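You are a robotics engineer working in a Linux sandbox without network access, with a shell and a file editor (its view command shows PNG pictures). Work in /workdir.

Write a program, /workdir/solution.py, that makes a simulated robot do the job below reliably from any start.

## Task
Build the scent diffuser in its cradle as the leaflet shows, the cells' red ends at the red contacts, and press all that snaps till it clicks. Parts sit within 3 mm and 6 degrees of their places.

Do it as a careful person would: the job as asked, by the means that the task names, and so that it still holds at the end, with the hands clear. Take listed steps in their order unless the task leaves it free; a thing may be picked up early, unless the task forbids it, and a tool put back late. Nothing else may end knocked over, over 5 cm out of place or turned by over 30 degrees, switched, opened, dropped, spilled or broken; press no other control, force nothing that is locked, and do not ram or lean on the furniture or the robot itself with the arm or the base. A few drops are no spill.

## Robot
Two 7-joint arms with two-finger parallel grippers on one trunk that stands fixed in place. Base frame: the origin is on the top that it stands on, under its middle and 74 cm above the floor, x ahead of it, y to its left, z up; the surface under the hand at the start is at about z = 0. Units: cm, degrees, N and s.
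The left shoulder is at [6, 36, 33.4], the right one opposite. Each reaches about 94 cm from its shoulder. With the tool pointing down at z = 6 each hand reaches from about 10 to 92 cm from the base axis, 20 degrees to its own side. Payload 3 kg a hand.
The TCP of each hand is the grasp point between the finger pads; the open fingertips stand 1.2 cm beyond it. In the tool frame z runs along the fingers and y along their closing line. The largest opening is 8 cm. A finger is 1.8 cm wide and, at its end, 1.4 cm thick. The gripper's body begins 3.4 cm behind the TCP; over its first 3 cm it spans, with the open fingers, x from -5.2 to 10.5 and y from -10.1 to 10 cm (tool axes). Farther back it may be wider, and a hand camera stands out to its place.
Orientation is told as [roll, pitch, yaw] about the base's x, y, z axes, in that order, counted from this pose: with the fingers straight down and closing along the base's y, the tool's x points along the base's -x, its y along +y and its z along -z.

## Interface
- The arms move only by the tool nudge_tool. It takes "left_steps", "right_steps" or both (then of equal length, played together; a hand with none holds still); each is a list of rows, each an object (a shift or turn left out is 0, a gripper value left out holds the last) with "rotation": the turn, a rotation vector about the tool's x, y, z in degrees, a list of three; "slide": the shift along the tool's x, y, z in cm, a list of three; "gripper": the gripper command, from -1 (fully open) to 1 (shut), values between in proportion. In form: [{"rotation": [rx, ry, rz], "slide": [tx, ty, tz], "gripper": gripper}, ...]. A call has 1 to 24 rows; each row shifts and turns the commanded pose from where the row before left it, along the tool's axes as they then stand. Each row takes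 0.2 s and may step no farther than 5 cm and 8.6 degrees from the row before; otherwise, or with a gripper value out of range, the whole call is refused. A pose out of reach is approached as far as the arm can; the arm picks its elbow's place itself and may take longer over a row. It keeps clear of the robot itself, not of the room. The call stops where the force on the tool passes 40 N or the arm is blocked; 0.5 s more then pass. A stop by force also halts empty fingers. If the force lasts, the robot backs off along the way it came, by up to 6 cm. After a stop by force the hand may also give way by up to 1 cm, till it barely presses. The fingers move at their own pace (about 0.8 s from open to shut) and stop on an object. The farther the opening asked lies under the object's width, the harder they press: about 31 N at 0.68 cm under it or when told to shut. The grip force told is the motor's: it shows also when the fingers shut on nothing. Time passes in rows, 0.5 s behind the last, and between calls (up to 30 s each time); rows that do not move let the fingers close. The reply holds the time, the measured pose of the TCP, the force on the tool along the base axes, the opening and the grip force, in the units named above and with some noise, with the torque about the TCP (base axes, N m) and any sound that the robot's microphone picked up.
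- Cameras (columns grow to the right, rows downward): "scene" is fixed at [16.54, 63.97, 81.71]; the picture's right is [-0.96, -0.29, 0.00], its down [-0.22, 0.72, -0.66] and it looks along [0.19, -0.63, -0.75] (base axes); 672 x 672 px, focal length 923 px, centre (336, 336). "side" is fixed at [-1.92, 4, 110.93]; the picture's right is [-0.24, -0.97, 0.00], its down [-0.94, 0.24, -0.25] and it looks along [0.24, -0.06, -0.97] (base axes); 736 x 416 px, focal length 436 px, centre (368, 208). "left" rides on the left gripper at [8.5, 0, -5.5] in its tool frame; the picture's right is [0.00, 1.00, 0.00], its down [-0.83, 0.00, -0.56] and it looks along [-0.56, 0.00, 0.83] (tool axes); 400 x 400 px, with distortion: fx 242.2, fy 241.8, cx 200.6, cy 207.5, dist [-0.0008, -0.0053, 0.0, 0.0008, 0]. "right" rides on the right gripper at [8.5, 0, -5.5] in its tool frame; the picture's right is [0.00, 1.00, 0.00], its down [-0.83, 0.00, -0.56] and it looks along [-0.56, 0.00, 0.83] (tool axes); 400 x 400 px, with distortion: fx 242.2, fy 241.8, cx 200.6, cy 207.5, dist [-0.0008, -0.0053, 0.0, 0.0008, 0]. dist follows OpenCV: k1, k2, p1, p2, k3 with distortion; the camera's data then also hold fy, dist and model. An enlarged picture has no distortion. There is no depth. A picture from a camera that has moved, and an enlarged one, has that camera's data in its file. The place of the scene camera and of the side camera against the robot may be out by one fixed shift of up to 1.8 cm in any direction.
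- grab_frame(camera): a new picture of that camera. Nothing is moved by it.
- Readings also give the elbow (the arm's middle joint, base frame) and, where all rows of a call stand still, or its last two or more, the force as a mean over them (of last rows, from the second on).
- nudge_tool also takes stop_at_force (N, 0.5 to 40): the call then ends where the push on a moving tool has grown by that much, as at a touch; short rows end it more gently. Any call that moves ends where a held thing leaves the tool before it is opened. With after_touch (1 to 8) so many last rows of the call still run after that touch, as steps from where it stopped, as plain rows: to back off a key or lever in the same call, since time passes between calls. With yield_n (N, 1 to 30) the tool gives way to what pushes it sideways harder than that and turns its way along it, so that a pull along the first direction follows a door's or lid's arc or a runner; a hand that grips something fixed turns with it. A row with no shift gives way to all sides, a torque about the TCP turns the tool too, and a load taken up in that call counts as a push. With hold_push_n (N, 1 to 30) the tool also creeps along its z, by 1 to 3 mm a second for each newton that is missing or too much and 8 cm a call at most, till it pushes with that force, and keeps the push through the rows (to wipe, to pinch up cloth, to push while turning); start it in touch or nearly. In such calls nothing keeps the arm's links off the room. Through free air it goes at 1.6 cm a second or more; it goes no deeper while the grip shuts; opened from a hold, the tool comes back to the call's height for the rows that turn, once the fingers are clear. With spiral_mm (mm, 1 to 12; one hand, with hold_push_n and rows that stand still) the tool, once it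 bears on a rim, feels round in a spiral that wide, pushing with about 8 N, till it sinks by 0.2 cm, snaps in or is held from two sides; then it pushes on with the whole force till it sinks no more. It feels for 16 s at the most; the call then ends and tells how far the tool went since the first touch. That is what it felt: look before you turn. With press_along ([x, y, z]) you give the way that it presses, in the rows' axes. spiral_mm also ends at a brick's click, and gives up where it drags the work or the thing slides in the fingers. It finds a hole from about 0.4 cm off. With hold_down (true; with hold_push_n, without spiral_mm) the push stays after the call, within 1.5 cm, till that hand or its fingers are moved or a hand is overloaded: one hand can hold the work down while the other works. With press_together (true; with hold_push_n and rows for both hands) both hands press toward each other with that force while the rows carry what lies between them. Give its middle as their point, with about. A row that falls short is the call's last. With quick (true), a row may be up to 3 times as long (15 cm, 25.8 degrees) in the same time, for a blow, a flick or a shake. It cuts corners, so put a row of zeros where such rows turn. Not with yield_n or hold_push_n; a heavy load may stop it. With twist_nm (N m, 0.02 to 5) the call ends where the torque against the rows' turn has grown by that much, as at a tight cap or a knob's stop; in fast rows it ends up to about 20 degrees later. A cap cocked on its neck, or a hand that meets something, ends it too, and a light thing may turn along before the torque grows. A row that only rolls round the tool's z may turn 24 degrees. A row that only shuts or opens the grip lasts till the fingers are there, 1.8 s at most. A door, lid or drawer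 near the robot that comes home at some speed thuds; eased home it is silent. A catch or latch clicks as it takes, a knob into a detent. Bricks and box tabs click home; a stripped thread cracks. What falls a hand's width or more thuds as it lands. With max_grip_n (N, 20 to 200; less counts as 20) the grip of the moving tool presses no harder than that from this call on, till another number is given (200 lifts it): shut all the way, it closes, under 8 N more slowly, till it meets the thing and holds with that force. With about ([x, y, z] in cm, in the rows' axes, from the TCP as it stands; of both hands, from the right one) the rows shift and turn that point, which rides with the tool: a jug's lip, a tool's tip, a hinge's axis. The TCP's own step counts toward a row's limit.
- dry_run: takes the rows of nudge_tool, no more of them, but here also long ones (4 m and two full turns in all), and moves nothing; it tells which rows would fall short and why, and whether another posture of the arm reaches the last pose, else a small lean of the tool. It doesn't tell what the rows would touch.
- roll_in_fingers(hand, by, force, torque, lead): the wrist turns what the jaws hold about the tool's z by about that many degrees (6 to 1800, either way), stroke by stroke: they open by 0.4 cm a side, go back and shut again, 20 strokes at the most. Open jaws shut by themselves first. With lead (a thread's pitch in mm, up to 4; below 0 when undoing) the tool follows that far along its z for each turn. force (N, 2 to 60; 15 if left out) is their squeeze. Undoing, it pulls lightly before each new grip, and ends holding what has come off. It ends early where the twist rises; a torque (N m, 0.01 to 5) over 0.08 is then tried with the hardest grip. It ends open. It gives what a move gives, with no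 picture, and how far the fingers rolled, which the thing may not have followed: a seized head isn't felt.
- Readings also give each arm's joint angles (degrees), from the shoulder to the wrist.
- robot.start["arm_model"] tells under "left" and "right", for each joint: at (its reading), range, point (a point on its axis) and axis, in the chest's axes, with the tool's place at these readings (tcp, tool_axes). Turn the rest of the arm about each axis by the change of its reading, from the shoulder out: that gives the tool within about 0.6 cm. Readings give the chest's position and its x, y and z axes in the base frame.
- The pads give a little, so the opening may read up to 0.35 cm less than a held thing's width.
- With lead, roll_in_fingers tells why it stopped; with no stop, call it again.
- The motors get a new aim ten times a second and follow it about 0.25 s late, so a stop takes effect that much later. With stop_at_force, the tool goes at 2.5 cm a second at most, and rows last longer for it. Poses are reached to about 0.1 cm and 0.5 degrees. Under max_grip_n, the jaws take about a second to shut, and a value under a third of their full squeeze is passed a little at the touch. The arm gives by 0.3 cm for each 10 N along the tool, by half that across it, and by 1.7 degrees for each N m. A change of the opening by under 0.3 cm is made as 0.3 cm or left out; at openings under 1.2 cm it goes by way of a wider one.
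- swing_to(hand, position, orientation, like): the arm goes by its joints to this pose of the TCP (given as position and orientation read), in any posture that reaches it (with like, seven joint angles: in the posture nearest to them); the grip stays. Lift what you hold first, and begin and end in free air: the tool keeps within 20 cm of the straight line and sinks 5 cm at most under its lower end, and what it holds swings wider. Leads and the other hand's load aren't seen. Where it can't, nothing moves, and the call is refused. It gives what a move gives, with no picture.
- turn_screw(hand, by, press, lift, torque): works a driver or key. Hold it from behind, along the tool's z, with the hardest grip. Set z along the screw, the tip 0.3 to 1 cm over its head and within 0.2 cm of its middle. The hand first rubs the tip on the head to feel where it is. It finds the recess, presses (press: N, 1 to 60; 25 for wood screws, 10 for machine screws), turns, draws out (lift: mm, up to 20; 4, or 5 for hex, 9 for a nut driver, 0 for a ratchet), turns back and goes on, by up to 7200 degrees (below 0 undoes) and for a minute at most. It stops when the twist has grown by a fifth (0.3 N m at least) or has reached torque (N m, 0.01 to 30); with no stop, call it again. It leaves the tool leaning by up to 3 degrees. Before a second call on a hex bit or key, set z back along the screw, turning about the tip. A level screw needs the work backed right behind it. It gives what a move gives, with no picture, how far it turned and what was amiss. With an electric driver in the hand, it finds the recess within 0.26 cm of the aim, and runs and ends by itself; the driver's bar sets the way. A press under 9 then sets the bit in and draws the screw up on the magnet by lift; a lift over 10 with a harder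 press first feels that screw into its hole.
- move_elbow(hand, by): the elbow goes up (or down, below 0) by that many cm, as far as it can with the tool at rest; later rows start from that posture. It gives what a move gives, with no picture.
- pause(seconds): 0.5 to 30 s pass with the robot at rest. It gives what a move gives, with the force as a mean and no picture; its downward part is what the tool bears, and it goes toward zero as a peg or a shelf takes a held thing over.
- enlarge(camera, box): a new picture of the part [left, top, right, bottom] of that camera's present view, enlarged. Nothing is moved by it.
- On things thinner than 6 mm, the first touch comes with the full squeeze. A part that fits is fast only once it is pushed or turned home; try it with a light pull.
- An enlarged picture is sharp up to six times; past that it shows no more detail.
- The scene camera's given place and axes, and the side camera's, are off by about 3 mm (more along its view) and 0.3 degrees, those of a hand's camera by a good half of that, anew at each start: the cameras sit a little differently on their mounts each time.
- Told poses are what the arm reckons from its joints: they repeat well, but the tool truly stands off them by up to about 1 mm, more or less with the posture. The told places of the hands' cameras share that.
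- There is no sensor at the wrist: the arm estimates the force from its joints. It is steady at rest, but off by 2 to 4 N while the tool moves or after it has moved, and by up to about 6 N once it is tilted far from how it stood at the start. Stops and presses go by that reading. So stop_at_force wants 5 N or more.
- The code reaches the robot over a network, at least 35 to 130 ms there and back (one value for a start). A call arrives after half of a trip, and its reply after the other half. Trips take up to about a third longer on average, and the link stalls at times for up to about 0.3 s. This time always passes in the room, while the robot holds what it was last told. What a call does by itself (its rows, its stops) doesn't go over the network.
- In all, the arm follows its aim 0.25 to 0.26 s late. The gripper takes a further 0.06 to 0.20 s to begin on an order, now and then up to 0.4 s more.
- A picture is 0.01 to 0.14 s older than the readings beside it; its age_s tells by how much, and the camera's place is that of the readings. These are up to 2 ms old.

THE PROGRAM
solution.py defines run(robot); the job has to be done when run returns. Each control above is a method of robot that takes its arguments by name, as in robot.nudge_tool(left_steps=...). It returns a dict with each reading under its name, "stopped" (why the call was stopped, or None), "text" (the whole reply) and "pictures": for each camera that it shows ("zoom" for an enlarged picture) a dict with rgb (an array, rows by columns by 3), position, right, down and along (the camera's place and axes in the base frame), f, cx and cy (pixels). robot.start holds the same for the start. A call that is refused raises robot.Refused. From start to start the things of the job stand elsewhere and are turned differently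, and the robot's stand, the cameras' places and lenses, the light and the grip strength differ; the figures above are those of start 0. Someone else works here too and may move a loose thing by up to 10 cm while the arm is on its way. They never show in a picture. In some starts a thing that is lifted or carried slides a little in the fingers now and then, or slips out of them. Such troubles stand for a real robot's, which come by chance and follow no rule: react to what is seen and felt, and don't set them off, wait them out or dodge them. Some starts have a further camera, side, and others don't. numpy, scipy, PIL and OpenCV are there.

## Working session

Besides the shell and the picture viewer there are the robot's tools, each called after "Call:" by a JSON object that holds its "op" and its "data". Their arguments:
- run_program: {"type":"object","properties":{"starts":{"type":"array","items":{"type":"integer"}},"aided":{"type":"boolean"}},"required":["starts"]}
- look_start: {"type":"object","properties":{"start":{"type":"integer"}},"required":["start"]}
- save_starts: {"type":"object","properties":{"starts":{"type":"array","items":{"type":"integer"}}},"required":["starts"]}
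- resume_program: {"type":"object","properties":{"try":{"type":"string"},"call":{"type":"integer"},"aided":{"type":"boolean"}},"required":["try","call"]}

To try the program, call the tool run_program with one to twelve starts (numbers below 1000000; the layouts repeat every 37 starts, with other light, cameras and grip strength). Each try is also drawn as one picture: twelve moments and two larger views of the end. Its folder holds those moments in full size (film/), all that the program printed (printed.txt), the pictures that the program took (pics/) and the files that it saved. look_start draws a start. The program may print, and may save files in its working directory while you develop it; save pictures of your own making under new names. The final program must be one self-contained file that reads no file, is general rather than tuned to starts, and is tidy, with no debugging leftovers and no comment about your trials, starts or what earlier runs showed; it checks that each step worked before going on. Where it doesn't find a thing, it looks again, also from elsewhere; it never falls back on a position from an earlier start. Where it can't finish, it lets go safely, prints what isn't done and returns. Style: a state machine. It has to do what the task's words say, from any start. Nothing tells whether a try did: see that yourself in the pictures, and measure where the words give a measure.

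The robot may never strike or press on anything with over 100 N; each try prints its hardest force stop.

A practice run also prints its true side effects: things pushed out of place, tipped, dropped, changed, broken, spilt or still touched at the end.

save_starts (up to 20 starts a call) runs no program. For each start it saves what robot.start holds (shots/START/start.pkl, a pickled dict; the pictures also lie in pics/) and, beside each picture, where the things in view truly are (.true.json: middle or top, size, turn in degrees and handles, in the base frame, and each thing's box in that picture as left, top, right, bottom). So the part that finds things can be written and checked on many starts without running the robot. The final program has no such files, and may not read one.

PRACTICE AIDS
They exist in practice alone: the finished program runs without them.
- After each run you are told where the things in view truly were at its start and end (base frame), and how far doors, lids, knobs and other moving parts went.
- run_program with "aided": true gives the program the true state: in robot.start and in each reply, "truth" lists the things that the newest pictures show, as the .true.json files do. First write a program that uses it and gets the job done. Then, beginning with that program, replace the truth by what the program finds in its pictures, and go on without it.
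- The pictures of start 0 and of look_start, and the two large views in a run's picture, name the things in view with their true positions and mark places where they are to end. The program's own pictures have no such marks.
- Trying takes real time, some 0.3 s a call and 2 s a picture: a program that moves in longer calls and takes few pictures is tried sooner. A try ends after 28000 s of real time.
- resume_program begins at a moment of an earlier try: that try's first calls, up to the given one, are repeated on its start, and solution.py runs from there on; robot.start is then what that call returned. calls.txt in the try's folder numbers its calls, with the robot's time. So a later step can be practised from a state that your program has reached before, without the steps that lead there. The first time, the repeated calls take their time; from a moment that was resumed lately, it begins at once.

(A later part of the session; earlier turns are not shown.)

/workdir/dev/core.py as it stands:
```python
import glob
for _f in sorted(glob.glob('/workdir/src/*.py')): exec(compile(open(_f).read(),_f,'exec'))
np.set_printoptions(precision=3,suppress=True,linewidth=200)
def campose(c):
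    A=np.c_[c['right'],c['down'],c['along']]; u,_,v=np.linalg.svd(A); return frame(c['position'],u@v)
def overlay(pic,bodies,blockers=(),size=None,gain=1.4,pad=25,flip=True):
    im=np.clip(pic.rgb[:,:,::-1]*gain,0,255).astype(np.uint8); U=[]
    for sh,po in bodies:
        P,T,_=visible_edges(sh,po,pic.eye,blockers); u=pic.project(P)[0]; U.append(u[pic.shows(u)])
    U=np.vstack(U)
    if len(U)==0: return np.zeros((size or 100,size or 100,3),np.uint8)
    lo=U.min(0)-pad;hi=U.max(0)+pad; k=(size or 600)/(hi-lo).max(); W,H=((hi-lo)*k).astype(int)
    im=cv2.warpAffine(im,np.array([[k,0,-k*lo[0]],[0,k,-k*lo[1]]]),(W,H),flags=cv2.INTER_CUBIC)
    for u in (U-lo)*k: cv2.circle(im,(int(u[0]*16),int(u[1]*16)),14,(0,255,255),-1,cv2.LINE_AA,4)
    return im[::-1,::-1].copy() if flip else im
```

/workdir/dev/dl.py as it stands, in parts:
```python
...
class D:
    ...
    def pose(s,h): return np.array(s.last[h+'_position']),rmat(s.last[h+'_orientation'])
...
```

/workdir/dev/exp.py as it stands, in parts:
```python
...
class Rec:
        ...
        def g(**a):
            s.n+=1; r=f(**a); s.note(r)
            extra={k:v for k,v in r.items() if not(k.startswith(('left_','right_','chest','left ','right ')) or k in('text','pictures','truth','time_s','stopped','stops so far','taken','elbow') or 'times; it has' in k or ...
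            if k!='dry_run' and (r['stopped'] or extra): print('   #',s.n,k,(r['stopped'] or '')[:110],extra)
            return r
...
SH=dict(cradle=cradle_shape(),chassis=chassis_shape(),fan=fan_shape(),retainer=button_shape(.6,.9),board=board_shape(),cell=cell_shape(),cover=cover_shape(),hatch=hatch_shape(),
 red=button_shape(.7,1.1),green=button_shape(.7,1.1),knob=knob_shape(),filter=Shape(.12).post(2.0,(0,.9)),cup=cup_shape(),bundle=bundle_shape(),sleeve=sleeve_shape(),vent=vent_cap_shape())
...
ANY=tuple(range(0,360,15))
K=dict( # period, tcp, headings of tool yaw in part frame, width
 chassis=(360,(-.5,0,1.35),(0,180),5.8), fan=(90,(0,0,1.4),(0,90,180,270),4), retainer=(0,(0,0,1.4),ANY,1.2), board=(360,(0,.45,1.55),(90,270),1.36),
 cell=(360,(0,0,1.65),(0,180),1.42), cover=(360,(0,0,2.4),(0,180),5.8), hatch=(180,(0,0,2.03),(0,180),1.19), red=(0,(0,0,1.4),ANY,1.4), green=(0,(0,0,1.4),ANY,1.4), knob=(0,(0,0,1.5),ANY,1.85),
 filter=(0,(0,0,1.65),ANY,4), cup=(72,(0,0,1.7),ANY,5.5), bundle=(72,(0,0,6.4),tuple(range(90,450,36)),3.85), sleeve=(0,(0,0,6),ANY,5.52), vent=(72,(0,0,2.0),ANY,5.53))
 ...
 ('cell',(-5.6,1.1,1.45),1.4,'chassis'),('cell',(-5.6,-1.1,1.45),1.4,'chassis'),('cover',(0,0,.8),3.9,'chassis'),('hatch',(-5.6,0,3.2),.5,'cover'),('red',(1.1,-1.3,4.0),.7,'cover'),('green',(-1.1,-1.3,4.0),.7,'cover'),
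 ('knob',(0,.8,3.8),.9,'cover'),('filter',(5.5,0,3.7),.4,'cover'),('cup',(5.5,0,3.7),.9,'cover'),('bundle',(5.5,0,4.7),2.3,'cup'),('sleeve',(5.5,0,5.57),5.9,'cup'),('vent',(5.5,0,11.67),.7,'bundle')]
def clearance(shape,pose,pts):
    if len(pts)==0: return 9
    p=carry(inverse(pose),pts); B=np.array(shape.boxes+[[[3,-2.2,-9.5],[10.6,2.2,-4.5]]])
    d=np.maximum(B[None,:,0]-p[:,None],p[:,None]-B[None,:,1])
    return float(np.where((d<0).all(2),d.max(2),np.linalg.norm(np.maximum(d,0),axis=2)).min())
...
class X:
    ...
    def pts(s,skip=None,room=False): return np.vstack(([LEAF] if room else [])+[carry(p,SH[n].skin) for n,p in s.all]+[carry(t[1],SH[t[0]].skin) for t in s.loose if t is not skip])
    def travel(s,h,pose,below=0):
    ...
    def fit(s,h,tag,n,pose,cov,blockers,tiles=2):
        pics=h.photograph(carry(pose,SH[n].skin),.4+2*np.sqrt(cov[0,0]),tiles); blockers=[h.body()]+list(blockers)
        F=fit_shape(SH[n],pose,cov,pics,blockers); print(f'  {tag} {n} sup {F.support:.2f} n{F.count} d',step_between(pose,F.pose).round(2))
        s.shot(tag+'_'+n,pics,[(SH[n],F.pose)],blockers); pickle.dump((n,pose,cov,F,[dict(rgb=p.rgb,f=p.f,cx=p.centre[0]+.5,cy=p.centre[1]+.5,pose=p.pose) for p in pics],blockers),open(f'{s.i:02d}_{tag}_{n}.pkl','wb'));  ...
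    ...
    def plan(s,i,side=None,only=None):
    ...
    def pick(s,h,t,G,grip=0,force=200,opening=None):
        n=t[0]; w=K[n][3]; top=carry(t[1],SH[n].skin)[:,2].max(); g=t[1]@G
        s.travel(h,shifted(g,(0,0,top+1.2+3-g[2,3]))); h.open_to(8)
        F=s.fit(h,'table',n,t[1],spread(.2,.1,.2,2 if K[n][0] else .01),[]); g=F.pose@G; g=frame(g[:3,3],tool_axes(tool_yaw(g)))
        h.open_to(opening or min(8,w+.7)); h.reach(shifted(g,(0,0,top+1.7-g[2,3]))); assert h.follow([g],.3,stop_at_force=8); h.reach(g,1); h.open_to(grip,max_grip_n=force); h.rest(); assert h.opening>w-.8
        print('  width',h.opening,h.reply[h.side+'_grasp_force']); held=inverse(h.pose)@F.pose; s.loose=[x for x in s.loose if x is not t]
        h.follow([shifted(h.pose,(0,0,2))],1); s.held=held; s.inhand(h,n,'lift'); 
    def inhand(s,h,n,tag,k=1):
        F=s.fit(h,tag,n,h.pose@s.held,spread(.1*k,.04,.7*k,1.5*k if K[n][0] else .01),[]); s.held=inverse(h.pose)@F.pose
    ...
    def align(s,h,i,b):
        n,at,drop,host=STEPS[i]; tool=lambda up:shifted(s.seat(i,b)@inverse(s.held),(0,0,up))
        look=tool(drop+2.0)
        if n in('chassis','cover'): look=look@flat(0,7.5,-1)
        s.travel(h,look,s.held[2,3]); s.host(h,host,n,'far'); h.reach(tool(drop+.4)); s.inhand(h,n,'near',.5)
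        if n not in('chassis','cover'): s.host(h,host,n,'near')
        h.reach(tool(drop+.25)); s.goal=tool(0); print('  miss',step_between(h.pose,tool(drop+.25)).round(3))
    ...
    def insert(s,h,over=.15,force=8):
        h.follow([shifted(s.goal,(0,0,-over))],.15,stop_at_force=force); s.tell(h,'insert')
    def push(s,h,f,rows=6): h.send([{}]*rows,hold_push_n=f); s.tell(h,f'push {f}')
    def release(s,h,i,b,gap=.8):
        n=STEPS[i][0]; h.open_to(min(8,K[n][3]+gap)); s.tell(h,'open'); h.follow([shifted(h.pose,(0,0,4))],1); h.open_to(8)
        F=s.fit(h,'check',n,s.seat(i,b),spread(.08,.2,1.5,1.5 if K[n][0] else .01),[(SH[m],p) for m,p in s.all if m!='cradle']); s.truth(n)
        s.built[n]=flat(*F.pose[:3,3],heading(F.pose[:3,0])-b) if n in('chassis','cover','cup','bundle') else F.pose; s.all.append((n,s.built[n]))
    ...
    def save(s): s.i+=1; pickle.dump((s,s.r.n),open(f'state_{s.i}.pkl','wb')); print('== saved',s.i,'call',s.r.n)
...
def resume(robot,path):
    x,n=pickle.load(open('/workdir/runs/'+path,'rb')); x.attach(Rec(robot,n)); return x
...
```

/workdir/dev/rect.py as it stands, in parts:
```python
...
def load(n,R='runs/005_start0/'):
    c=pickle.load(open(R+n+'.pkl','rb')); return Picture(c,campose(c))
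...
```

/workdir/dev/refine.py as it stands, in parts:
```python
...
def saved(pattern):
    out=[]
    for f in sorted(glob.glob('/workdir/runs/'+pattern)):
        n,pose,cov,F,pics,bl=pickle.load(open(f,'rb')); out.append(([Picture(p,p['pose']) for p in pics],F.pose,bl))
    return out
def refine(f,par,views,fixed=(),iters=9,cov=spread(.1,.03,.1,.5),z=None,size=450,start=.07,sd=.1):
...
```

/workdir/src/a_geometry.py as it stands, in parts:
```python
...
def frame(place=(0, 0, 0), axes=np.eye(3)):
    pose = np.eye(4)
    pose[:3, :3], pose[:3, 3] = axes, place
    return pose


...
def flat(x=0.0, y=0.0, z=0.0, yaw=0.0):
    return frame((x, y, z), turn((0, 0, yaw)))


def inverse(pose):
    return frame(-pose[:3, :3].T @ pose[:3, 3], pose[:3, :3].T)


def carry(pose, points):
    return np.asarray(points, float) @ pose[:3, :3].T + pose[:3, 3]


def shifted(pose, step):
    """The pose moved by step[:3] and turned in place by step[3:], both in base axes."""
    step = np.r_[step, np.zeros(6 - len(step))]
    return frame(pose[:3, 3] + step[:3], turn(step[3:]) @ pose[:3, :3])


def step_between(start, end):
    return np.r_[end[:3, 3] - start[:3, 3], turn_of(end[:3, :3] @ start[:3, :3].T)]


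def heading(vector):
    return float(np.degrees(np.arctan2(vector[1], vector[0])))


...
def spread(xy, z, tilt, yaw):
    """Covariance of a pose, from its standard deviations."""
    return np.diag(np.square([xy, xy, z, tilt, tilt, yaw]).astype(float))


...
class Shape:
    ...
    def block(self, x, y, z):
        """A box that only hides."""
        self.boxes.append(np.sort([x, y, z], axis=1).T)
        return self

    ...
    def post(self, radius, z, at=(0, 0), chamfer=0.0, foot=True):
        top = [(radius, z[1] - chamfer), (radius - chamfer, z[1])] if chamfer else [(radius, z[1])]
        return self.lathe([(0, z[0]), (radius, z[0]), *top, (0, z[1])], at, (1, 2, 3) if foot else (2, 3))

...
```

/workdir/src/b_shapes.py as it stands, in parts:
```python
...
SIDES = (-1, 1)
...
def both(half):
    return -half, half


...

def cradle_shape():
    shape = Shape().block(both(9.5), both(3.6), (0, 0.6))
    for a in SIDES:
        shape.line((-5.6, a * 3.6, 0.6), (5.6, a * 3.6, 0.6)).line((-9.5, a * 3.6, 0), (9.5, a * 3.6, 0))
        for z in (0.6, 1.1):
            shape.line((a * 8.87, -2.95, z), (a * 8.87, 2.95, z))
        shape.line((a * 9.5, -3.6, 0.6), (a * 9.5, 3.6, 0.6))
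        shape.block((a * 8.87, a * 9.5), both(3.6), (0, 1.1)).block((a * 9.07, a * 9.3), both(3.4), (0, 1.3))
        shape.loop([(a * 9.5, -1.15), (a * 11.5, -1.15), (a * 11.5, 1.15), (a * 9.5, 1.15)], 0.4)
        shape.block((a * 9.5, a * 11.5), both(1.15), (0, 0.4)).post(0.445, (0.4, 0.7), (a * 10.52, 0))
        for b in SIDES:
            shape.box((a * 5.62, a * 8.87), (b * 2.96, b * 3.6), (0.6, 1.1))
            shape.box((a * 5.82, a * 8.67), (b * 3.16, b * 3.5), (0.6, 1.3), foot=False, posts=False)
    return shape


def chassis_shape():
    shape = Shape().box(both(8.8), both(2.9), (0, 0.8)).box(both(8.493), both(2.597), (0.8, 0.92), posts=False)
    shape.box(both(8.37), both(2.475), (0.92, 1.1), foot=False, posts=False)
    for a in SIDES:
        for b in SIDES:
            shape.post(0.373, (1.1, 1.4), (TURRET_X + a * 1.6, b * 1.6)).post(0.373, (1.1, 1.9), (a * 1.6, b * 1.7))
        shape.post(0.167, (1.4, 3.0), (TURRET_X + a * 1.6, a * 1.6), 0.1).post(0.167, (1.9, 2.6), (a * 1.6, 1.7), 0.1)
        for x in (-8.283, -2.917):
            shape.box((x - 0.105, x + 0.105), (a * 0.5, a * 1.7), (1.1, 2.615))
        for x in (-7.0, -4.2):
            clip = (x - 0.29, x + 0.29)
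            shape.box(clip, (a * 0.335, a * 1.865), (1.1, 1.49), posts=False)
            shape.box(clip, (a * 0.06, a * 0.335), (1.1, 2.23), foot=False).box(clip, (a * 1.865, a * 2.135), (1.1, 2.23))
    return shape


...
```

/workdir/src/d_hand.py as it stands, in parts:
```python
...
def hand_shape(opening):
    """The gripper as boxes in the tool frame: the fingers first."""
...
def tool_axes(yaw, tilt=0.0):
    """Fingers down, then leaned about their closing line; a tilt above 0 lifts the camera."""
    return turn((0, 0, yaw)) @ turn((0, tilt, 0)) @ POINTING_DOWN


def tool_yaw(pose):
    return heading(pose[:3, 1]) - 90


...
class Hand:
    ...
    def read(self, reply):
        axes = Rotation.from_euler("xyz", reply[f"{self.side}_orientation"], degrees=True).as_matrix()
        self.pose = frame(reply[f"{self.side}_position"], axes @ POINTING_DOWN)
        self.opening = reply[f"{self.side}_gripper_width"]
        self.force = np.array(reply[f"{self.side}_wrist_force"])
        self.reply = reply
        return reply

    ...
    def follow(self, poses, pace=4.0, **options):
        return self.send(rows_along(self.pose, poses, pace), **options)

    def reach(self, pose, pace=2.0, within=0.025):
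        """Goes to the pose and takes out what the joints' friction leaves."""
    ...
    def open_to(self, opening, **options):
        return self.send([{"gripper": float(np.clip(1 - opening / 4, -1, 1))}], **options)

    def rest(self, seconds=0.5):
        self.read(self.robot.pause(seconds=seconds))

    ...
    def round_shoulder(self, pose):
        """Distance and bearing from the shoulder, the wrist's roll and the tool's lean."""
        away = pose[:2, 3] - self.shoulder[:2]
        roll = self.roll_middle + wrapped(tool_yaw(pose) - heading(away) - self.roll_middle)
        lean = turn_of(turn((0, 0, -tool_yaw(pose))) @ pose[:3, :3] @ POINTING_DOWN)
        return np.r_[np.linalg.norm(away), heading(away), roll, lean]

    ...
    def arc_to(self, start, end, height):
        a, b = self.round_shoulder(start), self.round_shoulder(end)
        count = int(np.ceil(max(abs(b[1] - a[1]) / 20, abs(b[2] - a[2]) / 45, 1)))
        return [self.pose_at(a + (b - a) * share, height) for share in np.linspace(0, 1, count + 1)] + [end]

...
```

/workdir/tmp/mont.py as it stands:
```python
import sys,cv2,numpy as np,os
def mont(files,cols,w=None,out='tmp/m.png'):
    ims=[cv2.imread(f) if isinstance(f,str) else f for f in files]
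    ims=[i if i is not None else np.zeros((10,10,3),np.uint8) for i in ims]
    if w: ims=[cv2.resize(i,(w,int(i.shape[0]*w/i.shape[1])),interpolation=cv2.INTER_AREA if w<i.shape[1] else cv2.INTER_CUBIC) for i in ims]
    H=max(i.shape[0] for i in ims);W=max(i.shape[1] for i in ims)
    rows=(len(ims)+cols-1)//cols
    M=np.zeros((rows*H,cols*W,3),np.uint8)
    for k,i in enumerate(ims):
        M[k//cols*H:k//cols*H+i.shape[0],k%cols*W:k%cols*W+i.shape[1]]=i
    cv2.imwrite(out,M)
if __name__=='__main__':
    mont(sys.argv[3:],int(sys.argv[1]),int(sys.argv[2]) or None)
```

```bash
cd /workdir; head -36 runs/018_start0/printed.txt | cut -c1-110; python3 - <<'E'
s=open('src/b_shapes.py').read()
a=s.index('def cradle_shape'); b=s.index('def chassis_shape')
s=s[:a]+'''def cradle_shape():
    shape = Shape().box(both(9.55), both(3.645), (0, 0.58), posts=False)
    for a in SIDES:
        shape.box((a * 9.55, a * 11.65), both(1.18), (0, 0.35), posts=False).block((a * 10.2, a * 11.1), both(0.45), (0, 0.6))
        for x, y in [((8.82, 9.52), both(3.585)), ((5.58, 8.76), (2.936, 3.636)), ((5.58, 8.76), (-3.636, -2.936))]:
            shape.box((a * x[0], a * x[1]), y, (0.6, 1.06))
            shape.box((a * (x[0] + 0.15), a * (x[1] - 0.15)), (y[0] + 0.15, y[1] - 0.15), (1.06, 1.29), foot=False, posts=False)
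    return shape


'''+s[b:]
open('src/b_shapes.py','w').write(s)
E
cat > solution.py <<'E'
import sys; sys.path.insert(0,'/workdir/dev')
from exp import *
def run(robot):
    x=resume(robot,'018_start0/state_13.pkl')
    for i in (12,13,14):
        h,t,G,b=x.plan(i); x.pick(h,t,G); x.align(h,i,b); x.insert(h)
        for f in ((8,15,22,30) if i==13 else (6,12,20)): x.push(h,f)
        x.release(h,i,b); x.save()
E
```

```text
STEP 8 hatch left cost 0.85 clear [3.97 0.39] grip yaw -180 seat 180
  table hatch sup 0.64 n349 d [-0.04 -0.07 -0.04 -0.13  0.15 -0.19]
  width 1.11 30.7
  lift hatch sup 0.59 n226 d [ 0.03 -0.04 -0.    0.06 -0.93 -0.43]
  far cover sup 0.73 n439 d [ 0.02  0.01 -0.   -0.02  0.06 -0.01]
  near hatch sup 0.53 n223 d [ 0.01 -0.05 -0.05  0.06  0.19 -0.06]
  near cover sup 0.74 n443 d [ 0.   -0.01 -0.    0.02  0.09 -0.01]
  miss [-0.022 -0.014 -0.032 -0.28   0.005  0.066]
   # 553 nudge_tool stopped in row 7 (left hand): the force on the tool changed by as much as was asked; the c
   insert off [ 0.03 -0.06  0.17] F [-1.7  1.   2.1] w 1.11
   push 8 off [ 0.04 -0.03  0.15] F [-1.2  1.5  7.1] w 1.11
   # 555 nudge_tool  {'heard': 'snap'}
   push 15 off [ 0.02 -0.02  0.03] F [-3.5  5.1 13.5] w 1.11
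   push 22 off [ 0.02 -0.02  0.02] F [-5.1  7.3 22. ] w 1.11
   push 30 off [ 0.02 -0.02  0.01] F [-7.1  9.7 31. ] w 1.11
   open off [0.01 0.   0.03] F [0.  0.  0.2] w 2.01
  check hatch sup 0.58 n350 d [-0.03  0.01  0.08 -0.01  0.44 -0.07]
   TRUE hatch [-5.73 -0.    4.11] yaw 179.8 tilt 0 z [3.31 4.91]
== saved 10 call 564
STEP 9 red left cost 0.99 clear [1.62 0.56] grip yaw 15 seat 330
  table red sup 0.80 n154 d [-0.06 -0.03 -0.01  0.06  0.04 -0.  ]
  width 1.29 30.9
  lift red sup 0.84 n89 d [ 0.04  0.01 -0.06 -0.03  0.06 -0.  ]
  far cover sup 0.76 n343 d [-0.03  0.02  0.    0.02  0.09 -0.  ]
  near red sup 0.79 n91 d [-0.01  0.    0.01  0.22  0.07 -0.  ]
  near cover sup 0.78 n297 d [ 0.02  0.   -0.    0.07  0.07 -0.01]
  miss [-0.021 -0.056  0.011 -0.357  0.183 -0.123]
   insert off [ 0.   -0.07 -0.05] F [-0.2  1.4  3.1] w 1.29
   # 613 nudge_tool  {'heard': 'snap'}
   push 8 off [-0.01 -0.05 -0.13] F [-1.9  1.4  5.9] w 1.29
   push 15 off [ 0.   -0.1  -0.15] F [-3.4  3.8 15.4] w 1.29
   push 22 off [ 0.02 -0.13 -0.2 ] F [-4.4  6.5 21.1] w 1.29
   push 30 off [ 0.   -0.18 -0.32] F [-3.5  5.9 28.2] w 1.29
   open off [-0.02 -0.15 -0.29] F [-0.3  0.7  0.2] w 2.19
  check red sup 0.77 n154 d [ 0.01 -0.13 -0.19  0.11  0.19 -0.  ]
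   TRUE red [ 1.07 -1.22  4.41] yaw -29.2 tilt 0 z [3.91 5.01]
```

Call:
{"op": "resume_program", "data": {"try": "runs/018_start0", "call": 733, "aided": true}}

```text
start 0: the program crashed; ended at 692 s after 20 calls; force stops 0; side effects: df pad is still touched; picture: runs/019_start0/film.png
truly, at the start (base frame, cm): diffuser chassis middle [15.5, 13.9, 1.6], turned 118.0 degrees; small fan middle [48.7, 0.5, 0.5], turned 138.0 degrees; circuit board middle [31.3, 12.1, 1.4], turned -80.0 degrees; filter pad middle [10.3, -16.5, 0.5], turned -90.0 degrees; scented tube bundle middle [47.0, -35.9, 3.4], turned 119.0 degrees; fan retainer middle [42.5, -5.5, 0.5], turned -101.0 degrees; fan retainer middle [53.1, 12.9, 0.5], turned -128.0 degrees; battery cell middle [43.0, 8.9, 0.7], turned 102.0 degrees; battery cell middle [42.7, 16.8, 0.7], turned 81.0 degrees; diffuser cover middle [30.3, -39.5, 1.7], turned 75.0 degrees; battery hatch middle [53.3, 27.6, 0.8], turned -177.0 degrees; speed knob middle [47.1, -11.5, 0.8], turned -176.0 degrees; green key cap middle [51.7, 18.9, 0.6], turned -67.0 degrees; red key cap middle [36.6, -0.7, 0.6], turned 150.0 degrees; turret cup middle [59.2, -31.3, 1.7], turned 145.0 degrees; clear sleeve middle [43.7, -20.0, 2.8], turned -44.0 degrees
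truly, at the end (base frame, cm): diffuser chassis middle [29.5, -6.0, 2.2], turned -90.0 degrees; small fan middle [29.5, -11.4, 2.6], turned -180.0 degrees; circuit board middle [29.5, -6.0, 4.0], turned -90.0 degrees; filter pad middle [10.3, -16.5, 0.5], turned -91.0 degrees; scented tube bundle middle [47.0, -35.9, 3.4], turned 119.0 degrees; fan retainer middle [31.1, -13.1, 3.6], turned -90.0 degrees; battery cell middle [28.4, -0.4, 2.9], turned -91.0 degrees; battery cell middle [30.6, -0.4, 2.9], turned -90.0 degrees; diffuser cover middle [29.5, -6.0, 3.2], turned -90.0 degrees; battery hatch middle [29.5, -0.4, 4.8], turned 90.0 degrees; speed knob middle [30.3, -6.0, 5.3], turned -90.0 degrees; green key cap middle [28.2, -4.9, 5.1], turned -120.0 degrees; red key cap middle [28.3, -7.1, 5.1], turned -120.0 degrees; turret cup middle [59.2, -31.3, 1.7], turned 145.0 degrees; clear sleeve middle [43.7, -20.0, 2.8], turned -44.0 degrees; vent cap middle [54.6, -45.1, 1.0], turned -104.0 degrees
STEP 12 filter left cost 2.35 clear [6.65 0.04] grip yaw 0 seat 30
  table filter sup 0.58 n162 d [-0.07 -0.22 -0.32 -0.13  0.22  0.  ]
Traceback (most recent call last):
  File "solution.py", line 6, in run
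    h,t,G,b=x.plan(i); x.pick(h,t,G); x.align(h,i,b); x.insert(h)
                       ~~~~~~^^^^^^^
  File "/workdir/dev/exp.py", line 104, in pick
    h.open_to(opening or min(8,w+.7)); h.reach(shifted(g,(0,0,top+1.7-g[2,3]))); assert h.follow([g],.3,stop_at_force=8); h.reach(g,1); h.open_to(grip,max_grip_n=force); h.rest(); assert h.opening>w-.8
                                                                                                                                                                                           ^^^^^^^^^^^^^^
AssertionError
```

```bash
cd /workdir; ls runs/019_start0 runs/019_start0/film; python3 tmp/mont.py 2 800 runs/019_start0/13_table_filter.jpg runs/019_start0/film/11*.png
```

```text
runs/019_start0:
13_table_filter.jpg
13_table_filter.pkl
calls.txt
film
film.png
pics
printed.txt
solution.py

runs/019_start0/film:
00_472s.png
01_498s.png
02_498s.png
03_530s.png
04_558s.png
05_588s.png
06_588s.png
07_620s.png
08_652s.png
09_673s.png
10_673s.png
11_692s.png
```

View /workdir/tmp/m.png

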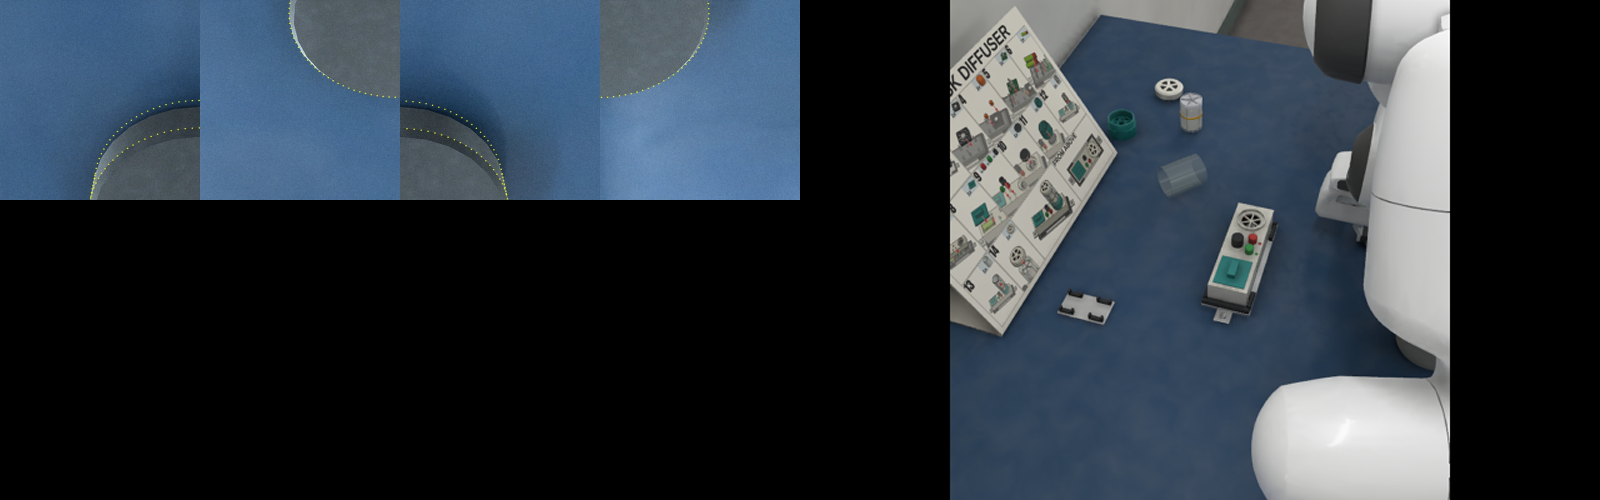

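```bash
cd /workdir; cat > tmp/t.py <<'E'
import sys; sys.path[:0]=['/workdir/dev']
from refine import *
V=saved('019*/*table_filter.pkl'); V=[(V[0][0],flat(10.3,-16.5,0),V[0][2])]
a=refine(lambda p:Shape(.12).post(p.r,(0,p.h)),dict(r=1.93,h=.9),V,z=0,size=500,start=.15,iters=11,sd=.15,cov=spread(.15,.02,.1,.01))
mont(a[2],4)
E
python3 tmp/t.py
cat > solution.py <<'E'
import sys; sys.path.insert(0,'/workdir/dev')
from exp import *
def run(robot):
    x=resume(robot,'018_start0/state_13.pkl'); i=12; SH['filter']=Shape(.12).post(1.94,(0,.9)); K['filter']=(0,(0,0,1.7),ANY,3.9)
    h,t,G,b=x.plan(i); g=t[1]@G; x.travel(h,shifted(g,(0,0,3.4))); h.open_to(8)
    F=x.fit(h,'table','filter',t[1],spread(.2,.05,.2,.01),[]); g=F.pose@G; g=frame(g[:3,3],tool_axes(tool_yaw(g)))
    h.open_to(5); h.reach(shifted(g,(0,0,1))); h.reach(g,.5); x.held=inverse(h.pose)@F.pose
    for w in (4.2,3.8,3.45):
        h.open_to(w); h.rest(); print(w,h.opening,h.reply[h.side+'_grasp_force'])
    x.loose=[q for q in x.loose if q is not t]; h.follow([shifted(h.pose,(0,0,2))],1); x.inhand(h,'filter','lift')
    x.align(h,i,b); x.insert(h,.15,6)
    x.release(h,i,b); x.save()
    for i in (13,14):
        h,t,G,b=x.plan(i); x.pick(h,t,G); x.align(h,i,b); x.insert(h)
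        for f in ((8,15,22,30) if i==13 else (6,12,20)): x.push(h,f)
        x.release(h,i,b); x.save()
E
```

```text
[0.78] 
 r=1.982,h=0.674
    [[10.24, -16.63, 0.0, -0.0]]
```

Call:
{"op": "resume_program", "data": {"try": "runs/018_start0", "call": 733, "aided": true}}

```text
start 0: the program ran to its end; ended at 828 s after 195 calls; force stops 0; side effects: none; picture: runs/020_start0/film.png
truly, at the start (base frame, cm): diffuser chassis middle [15.5, 13.9, 1.6], turned 118.0 degrees; small fan middle [48.7, 0.5, 0.5], turned 138.0 degrees; circuit board middle [31.3, 12.1, 1.4], turned -80.0 degrees; filter pad middle [10.3, -16.5, 0.5], turned -90.0 degrees; scented tube bundle middle [47.0, -35.9, 3.4], turned 119.0 degrees; fan retainer middle [42.5, -5.5, 0.5], turned -101.0 degrees; fan retainer middle [53.1, 12.9, 0.5], turned -128.0 degrees; battery cell middle [43.0, 8.9, 0.7], turned 102.0 degrees; battery cell middle [42.7, 16.8, 0.7], turned 81.0 degrees; diffuser cover middle [30.3, -39.5, 1.7], turned 75.0 degrees; battery hatch middle [53.3, 27.6, 0.8], turned -177.0 degrees; speed knob middle [47.1, -11.5, 0.8], turned -176.0 degrees; green key cap middle [51.7, 18.9, 0.6], turned -67.0 degrees; red key cap middle [36.6, -0.7, 0.6], turned 150.0 degrees; turret cup middle [59.2, -31.3, 1.7], turned 145.0 degrees; clear sleeve middle [43.7, -20.0, 2.8], turned -44.0 degrees
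truly, at the end (base frame, cm): diffuser chassis middle [29.5, -5.9, 2.2], turned -90.0 degrees; small fan middle [29.5, -11.4, 2.6], turned -180.0 degrees; filter pad middle [29.6, -11.4, 4.9], turned -62.0 degrees; scented tube bundle middle [29.7, -11.4, 8.9], turned -162.0 degrees; fan retainer middle [31.2, -13.0, 3.6], turned -90.0 degrees; diffuser cover middle [29.5, -5.9, 3.2], turned -90.0 degrees; battery hatch middle [29.5, -0.3, 4.8], turned 90.0 degrees; speed knob middle [30.4, -6.0, 5.3], turned -90.0 degrees; green key cap middle [28.3, -4.9, 5.1], turned -120.0 degrees; red key cap middle [28.3, -7.1, 5.1], turned -120.0 degrees; turret cup middle [29.6, -11.4, 6.1], turned 126.0 degrees; clear sleeve middle [43.7, -20.0, 2.8], turned -44.0 degrees; vent cap middle [54.6, -45.1, 1.0], turned -104.0 degrees; leaflet middle [67.7, -4.0, 13.3], turned -91.0 degrees; wedge cap middle [33.3, 63.2, 1.0], turned -70.0 degrees; wedge cap middle [33.5, 56.6, 1.0], turned -125.0 degrees
0.1  1.9  0.5] w 3.45
   open off [-0.02 -0.02  0.08] F [ 0.2  1.8 -0.5] w 4.74
  check filter sup 0.75 n113 d [-0.08  0.09  0.02 -0.37  0.08  0.  ]
   TRUE filter [ 5.37 -0.03  4.21] yaw 27.8 tilt 0 z [3.71 4.61]
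== saved 14 call 800
STEP 13 cup right cost 0.93 clear [1.62 0.58] grip yaw -75 seat 216
   reset [-63.7, -24.2, -5.7, 136.6, -2.4, 67.6, 1.9]
  table cup sup 0.78 n712 d [ 0.07  0.1  -0.02 -0.04  0.06  0.26]
  width 5.37 31.1
  lift cup sup 0.76 n575 d [-0.05  0.13 -0.03 -0.05  0.09  0.13]
  far cover sup 0.75 n299 d [-0.02  0.1   0.07  0.03  0.02 -0.03]
  near cup sup 0.71 n577 d [ 0.01 -0.01 -0.01 -0.22 -0.28  0.16]
  near cover sup 0.70 n194 d [ 0.01 -0.01 -0.02 -0.01  0.    0.  ]
  miss [ 0.014 -0.001 -0.048  0.199  0.027  0.002]
   # 859 nudge_tool stopped in row 9 (right hand): the force on the tool changed by as much as was asked; the commanded pose now l {}
   insert off [0.07 0.02 0.1 ] F [-2.  -1.1  4.4] w 5.37
   push 8 off [0.08 0.05 0.08] F [-2.1 -1.1  8.3] w 5.37
   # 861 nudge_tool  {'heard': 'snap'}
   push 15 off [ 0.06  0.04 -0.04] F [-2.6 -2.2 14.4] w 5.37
   push 22 off [ 0.09  0.07 -0.05] F [-4.  -4.1 25.1] w 5.37
   push 30 off [ 0.11  0.08 -0.05] F [-3.5 -1.  32.8] w 5.37
   open off [ 0.1   0.1  -0.03] F [-0.7 -0.2  1.1] w 6.27
  check cup sup 0.79 n615 d [ 0.07  0.13  0.02 -0.    0.12 -0.03]
   TRUE cup [ 5.37 -0.03  5.41] yaw -144.2 tilt 0 z [3.71 7.01]
== saved 15 call 870
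STEP 14 bundle right cost 0.22 clear [6.16 2.92] grip yaw -126 seat 288
  table bundle sup 0.57 n700 d [ 0.05  0.07 -0.02 -0.04  0.11 -0.17]
  width 3.96 31.3
  lift bundle sup 0.54 n700 d [-0.06  0.08  0.01  0.72  0.36  0.16]
  far cup sup 0.75 n531 d [-0.03 -0.03 -0.    0.03 -0.   -0.06]
  near bundle sup 0.55 n693 d [ 0.02 -0.06  0.    0.02  0.08  0.19]
  near cup sup 0.72 n446 d [ 0.01  0.04 -0.01  0.03 -0.03  0.05]
  miss [-0.055  0.035 -0.044 -0.115  0.131 -0.153]
   # 918 nudge_tool stopped in row 11 (right hand): the force on the tool changed by as much as was asked; the commanded pose now  {}
   insert off [-0.   -0.07  1.43] F [-0.3 -1.5  1. ] w 3.96
   push 6 off [-0.03 -0.07  1.05] F [-1.1 -2.3  1.2] w 3.96
   push 12 off [-0.02 -0.05  0.16] F [-3.3 -4.7 13.3] w 3.96
   push 20 off [ 0.01 -0.04  0.16] F [-5.4 -7.  17.9] w 3.96
   open off [-0.   -0.04  0.17] F [-0.2  0.2  1.3] w 4.68
  check bundle sup 0.57 n670 d [-0.02 -0.04  0.19 -0.17  0.25 -0.06]
   TRUE bundle [5.27 0.17 8.21] yaw -72.2 tilt 180 z [ 4.91 11.61]
== saved 16 call 928
```

```bash
cd /workdir; head -14 runs/020_start0/printed.txt | cut -c1-110; python3 tmp/mont.py 1 1500 runs/020_start0/13_near_filter.jpg runs/020_start0/15_near_bundle.jpg runs/020_start0/15_near_cup.jpg runs/020_start0/15_check_bundle.jpg;  python3 - <<'E'
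import pickle
T=pickle.load(open('tmp/allt.pkl','rb'))
o=[]
for s in (T.values() if isinstance(T,dict) else T):
    for t in (s.values() if isinstance(s,dict) else s):
        for t in (t if isinstance(t,list) else [t]):
            if 'bundle' in t['name']: o.append(t['tilt'])
print(o)
E
```

```text
STEP 12 filter left cost 2.26 clear [6.68 0.06] grip yaw 0 seat 30
  table filter sup 0.57 n160 d [-0.07  0.03 -0.03 -0.11  0.08 -0.  ]
4.2 4.2 0.1
3.8 3.81 1.1
   # 757 nudge_tool stopped in row 1 (left hand): the held thing left the tool; the commanded pose is now the 
3.45 3.45 4.2
  lift filter sup 0.39 n120 d [-0.13 -0.16 -0.05  1.    0.65  0.  ]
  far cover sup 0.70 n361 d [-0.04 -0.1  -0.03  0.02  0.03  0.02]
  near filter sup 0.36 n126 d [-0.05  0.05 -0.08  0.12  0.    0.  ]
  near cover sup 0.72 n282 d [ 0.01 -0.   -0.    0.04  0.03 -0.01]
  miss [-0.005 -0.006  0.023  0.004 -0.198  0.073]
   # 793 nudge_tool stopped in row 6 (left hand): the force on the tool changed by as much as was asked; the c
   insert off [-0.02 -0.02  0.08] F [-0.1  1.9  0.5] w 3.45
   open off [-0.02 -0.02  0.08] F [ 0.2  1.8 -0.5] w 4.74
[180, 180, 180, 180, 180, 180, 180, 180, 180, 180, 180, 180, 180, 180, 180, 180, 180, 180, 180, 180, 180, 180, 180, 180, 180, 180, 180, 180, 180, 180, 180, 180, 180, 180, 180, 180, 180]
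```

View /workdir/tmp/m.png

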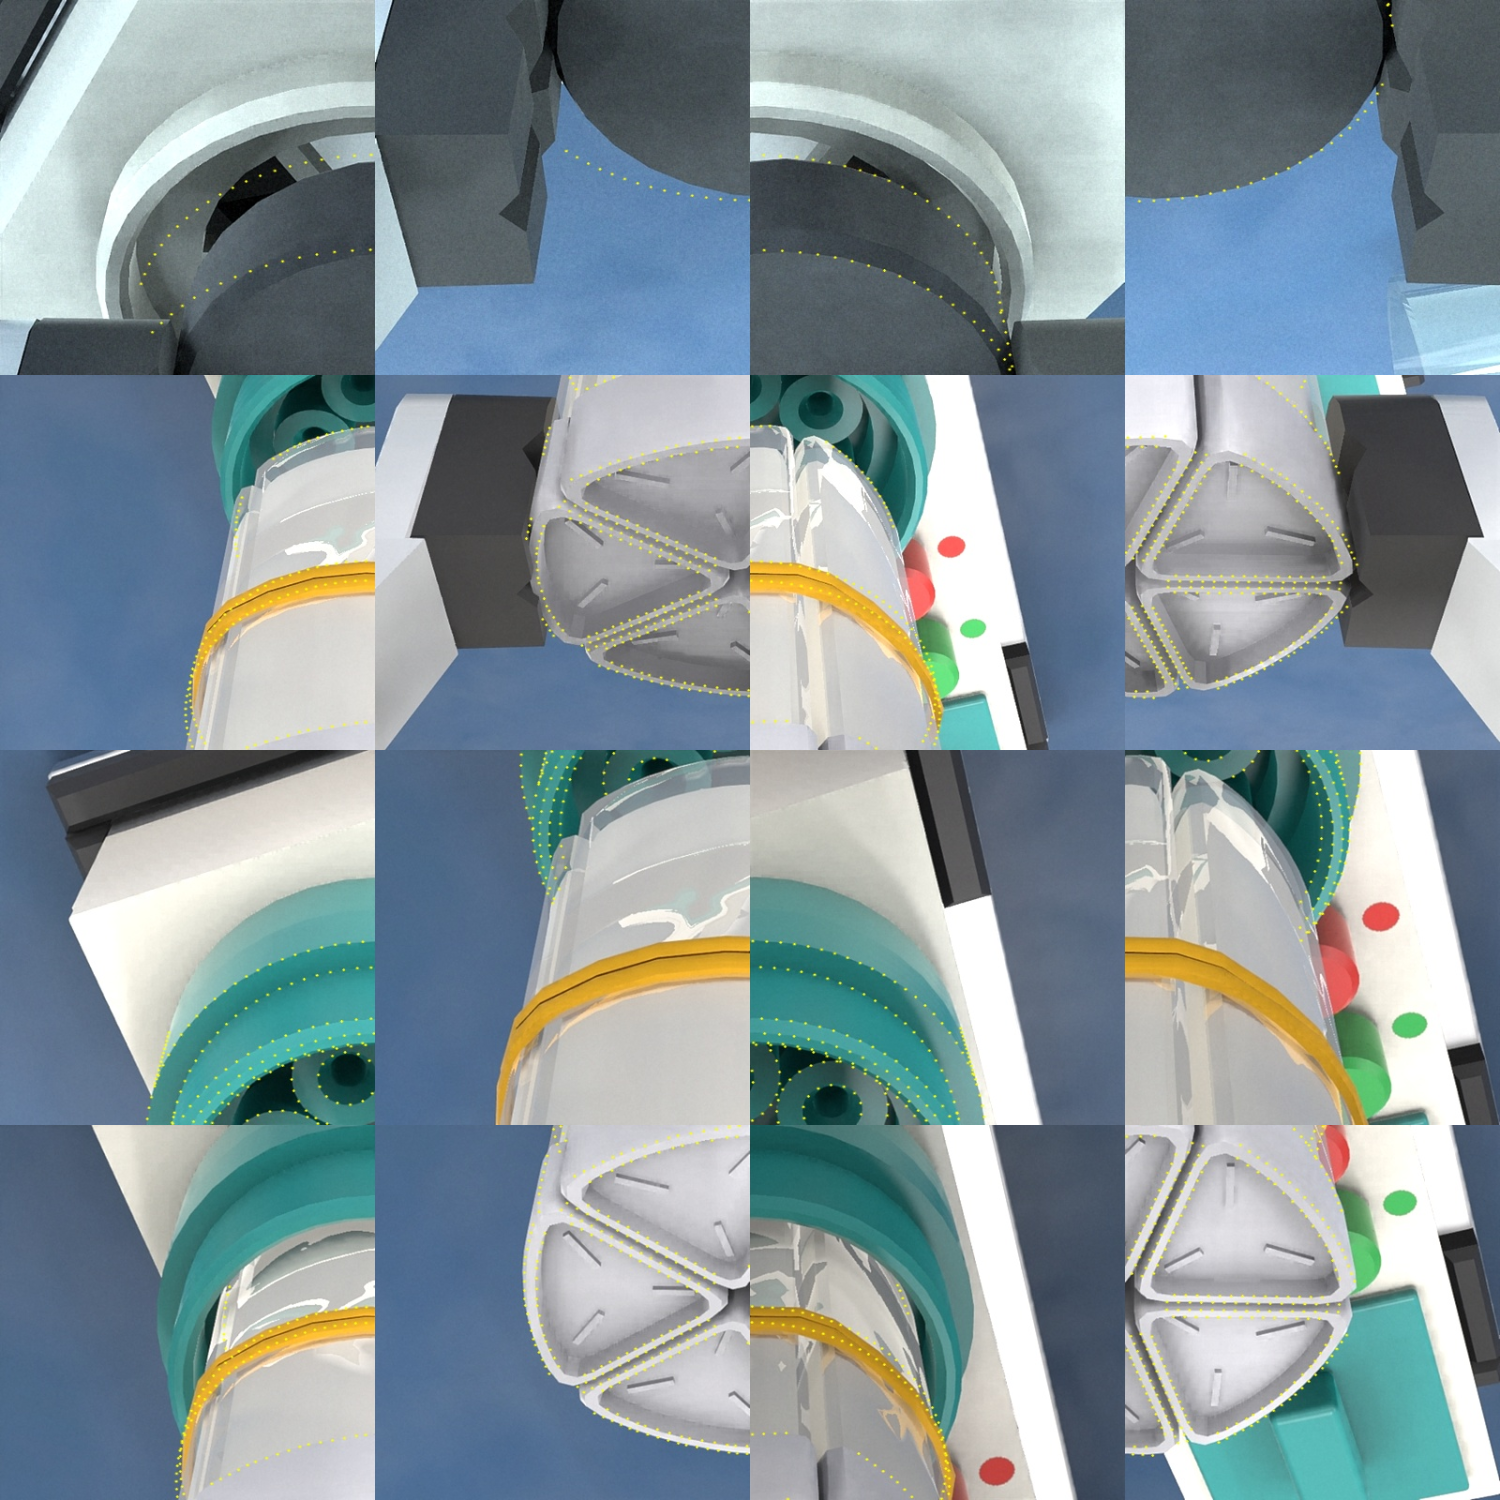

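```bash
cd /workdir; sed -i "s/('bundle',(5.5,0,4.7),2.3/('bundle',(5.5,0,4.85),2.3/; s/('sleeve',(5.5,0,5.57),5.9/('sleeve',(5.5,0,5.6),6.1/; s/('vent',(5.5,0,11.67),.7/('vent',(5.5,0,11.7),.7/" dev/exp.py; cat > solution.py <<'E'
import sys; sys.path.insert(0,'/workdir/dev')
from exp import *
def run(robot):
    x=resume(robot,'020_start0/state_16.pkl'); h=x.hands['right']
    t=[t for t in x.loose if t[0]=='sleeve'][0]; G=frame((0,0,5.6),tool_axes(0,-42))
    t[1]=flat(43.7,-20,2.76,46+180)@frame((-3.4,0,0),LYING); g=t[1]@G
    print(h.round_shoulder(g), clearance(hand_shape(8),g,x.pts(t,True)))
    h.follow([shifted(h.pose,(0,0,18-h.pose[2,3]))]); h.follow(h.arc_to(h.pose,shifted(g,(0,0,6)),18)); print(step_between(h.pose,g),h.reply['right_joint angles'])
    F=x.fit(h,'table','sleeve',t[1],spread(.3,.05,1,2),[]); c=carry(F.pose,(0,0,3.4)); P=flat(*c[:2],2.76,heading(F.pose[:3,2]))@frame((-3.4,0,0),LYING); g=P@G
    h.open_to(6.6); h.reach(shifted(g,(0,0,4))); print(h.follow([g],.3,stop_at_force=8)); h.reach(g,1); h.open_to(0,max_grip_n=20); h.rest(); print(h.opening,h.reply['right_grasp_force'])
    x.held=inverse(h.pose)@P; x.loose=[q for q in x.loose if q is not t]; h.follow([shifted(h.pose,(0,0,8))],1); x.inhand(h,'sleeve','lift')
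    U=flat(40,-28,0,tool_yaw(h.pose)); goal=U@inverse(x.held); print(h.round_shoulder(goal), clearance(hand_shape(8),goal,x.pts(None,True)))
    h.follow([shifted(goal,(0,0,5))]); print(step_between(h.pose,goal),h.reply['right_joint angles']); x.inhand(h,'sleeve','put'); x.goal=U@inverse(x.held)
    h.reach(shifted(x.goal,(0,0,.4))); x.insert(h,.2,6); h.open_to(8); h.follow([shifted(h.pose,(0,0,6))],1); x.loose.append(['sleeve',U]); x.save()
    for i in (15,16):
        h,t,G,b=x.plan(i); x.pick(h,t,G,force=20 if i==15 else 200); x.align(h,i,b); x.insert(h)
        for f in (8,15,22): x.push(h,f)
        x.release(h,i,b); x.save()
E
```

```text
(no output)
```

Call:
{"op": "resume_program", "data": {"try": "runs/020_start0", "call": 928, "aided": true}}

```text
start 0: the program ran to its end; ended at 979 s after 156 calls; force stops 0; side effects: none; picture: runs/021_start0/film.png
truly, at the start (base frame, cm): diffuser chassis middle [15.5, 13.9, 1.6], turned 118.0 degrees; small fan middle [48.7, 0.5, 0.5], turned 138.0 degrees; circuit board middle [31.3, 12.1, 1.4], turned -80.0 degrees; filter pad middle [10.3, -16.5, 0.5], turned -90.0 degrees; scented tube bundle middle [47.0, -35.9, 3.4], turned 119.0 degrees; fan retainer middle [42.5, -5.5, 0.5], turned -101.0 degrees; fan retainer middle [53.1, 12.9, 0.5], turned -128.0 degrees; battery cell middle [43.0, 8.9, 0.7], turned 102.0 degrees; battery cell middle [42.7, 16.8, 0.7], turned 81.0 degrees; diffuser cover middle [30.3, -39.5, 1.7], turned 75.0 degrees; battery hatch middle [53.3, 27.6, 0.8], turned -177.0 degrees; speed knob middle [47.1, -11.5, 0.8], turned -176.0 degrees; green key cap middle [51.7, 18.9, 0.6], turned -67.0 degrees; red key cap middle [36.6, -0.7, 0.6], turned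 150.0 degrees; turret cup middle [59.2, -31.3, 1.7], turned 145.0 degrees; clear sleeve middle [43.7, -20.0, 2.8], turned -44.0 degrees
truly, at the end (base frame, cm): diffuser chassis middle [29.6, -5.9, 2.2], turned -90.0 degrees; small fan middle [29.6, -11.4, 2.6], turned -180.0 degrees; filter pad middle [29.6, -11.4, 4.9], turned -63.0 degrees; scented tube bundle middle [29.7, -11.4, 8.9], turned -163.0 degrees; fan retainer middle [31.2, -13.0, 3.6], turned -90.0 degrees; diffuser cover middle [29.6, -5.9, 3.2], turned -90.0 degrees; battery hatch middle [29.5, -0.3, 4.8], turned 90.0 degrees; speed knob middle [30.4, -5.9, 5.3], turned -90.0 degrees; green key cap middle [28.3, -4.8, 5.1], turned -121.0 degrees; red key cap middle [28.3, -7.0, 5.1], turned -121.0 degrees; turret cup middle [29.6, -11.4, 6.1], turned 126.0 degrees; clear sleeve middle [29.6, -11.4, 9.7], turned 90.0 degrees; vent cap middle [29.6, -11.4, 13.6], turned -19.0 degrees; leaflet middle [67.7, -4.0, 13.3], turned -91.0 degrees; wedge cap middle [33.3, 63.2, 1.0], turned -70.0 degrees; wedge cap middle [33.5, 56.6, 1.0], turned -125.0 degrees
 0.215] [134.9, -34.3, -114.1, 136.2, -43.3, 82.4, -171.1]
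  put sleeve sup 0.45 n526 d [ 0.02 -0.01  0.06  0.25  0.16  0.  ]
   # 964 nudge_tool stopped in row 5 (right hand): the force on the tool changed by as much as was asked; the commanded pose now l {}
   insert off [-0.02 -0.    0.03] F [-1.5 -1.5 -0.7] w 5.55
== saved 17 call 966
STEP 15 sleeve right cost 0.07 clear [7.71 0.87] grip yaw -225 seat 0
  table sleeve sup 0.64 n515 d [-0.01  0.18 -0.02  0.02  0.1   0.  ]
  width 5.49 18.4
  lift sleeve sup 0.60 n529 d [ 0.03  0.02  0.    0.06 -0.02 -0.  ]
  far cup sup 0.59 n382 d [ 0.02 -0.03  0.    0.01 -0.04 -0.  ]
  near sleeve sup 0.55 n527 d [0.04 0.01 0.02 0.02 0.04 0.  ]
  near cup sup 0.61 n385 d [ 0.02  0.05  0.01  0.01 -0.03 -0.  ]
  miss [-0.133  0.059  0.001 -0.165 -0.291  0.163]
   # 1016 nudge_tool stopped in row 20 (right hand): the force on the tool changed by as much as was asked; the commanded pose now  {}
   insert off [ 0.07 -0.03  0.14] F [-1.2  0.1  2.4] w 5.49
   push 8 off [ 0.12 -0.05  0.12] F [-4.5  0.4  7.9] w 5.49
   # 1018 nudge_tool  {'heard': 'snap'}
   push 15 off [ 0.09 -0.04  0.02] F [-6.6  0.2 14.5] w 5.49
   push 22 off [ 0.12 -0.02 -0.15] F [-6.2  0.4 20.4] w 5.49
   open off [ 0.12 -0.03 -0.13] F [ 0.4 -0.2  1.2] w 6.3
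  check sleeve sup 0.59 n420 d [-0.03 -0.1   0.    0.06  0.12  0.  ]
   TRUE sleeve [5.37 0.07 9.01] yaw 179.8 tilt 0 z [ 5.61 12.41]
== saved 18 call 1026
STEP 16 vent right cost 1.33 clear [9.   0.27] grip yaw 90 seat 72
  table vent sup 0.83 n438 d [ 0.    0.03 -0.02  0.    0.13  0.14]
  width 5.49 31.2
  lift vent sup 0.81 n396 d [ 0.01  0.05 -0.08 -0.06  0.08  0.12]
  far bundle sup 0.39 n404 d [ 0.01  0.04 -0.   -0.08 -0.08 -0.33]
  near vent sup 0.76 n394 d [-0.02 -0.    0.03  0.07  0.11 -0.07]
  near bundle sup 0.37 n276 d [ 0.    0.02 -0.04 -0.02  0.07 -0.12]
  miss [-0.069 -0.004  0.044  0.113 -0.167 -0.088]
   # 1074 nudge_tool stopped in row 8 (right hand): the force on the tool changed by as much as was asked; the commanded pose now l {}
   insert off [ 0.01 -0.06  0.23] F [-1.1 -1.5  2.5] w 5.49
   push 8 off [-0.   -0.03  0.22] F [-0.7 -5.5  7.6] w 5.49
   push 15 off [ 0.04 -0.03  0.2 ] F [-2.6 -8.4 16.4] w 5.49
   push 22 off [ 0.05 -0.03  0.18] F [ -3.9 -10.   21.4] w 5.49
   open off [ 0.03 -0.07  0.22] F [-0.7 -0.2  1. ] w 6.27
  check vent sup 0.73 n428 d [ 0.02 -0.09  0.27 -0.02  0.11 -0.09]
   TRUE vent [ 5.28  0.06 12.91] yaw 70.8 tilt 0 z [12.01 13.91]
== saved 19 call 1084
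```

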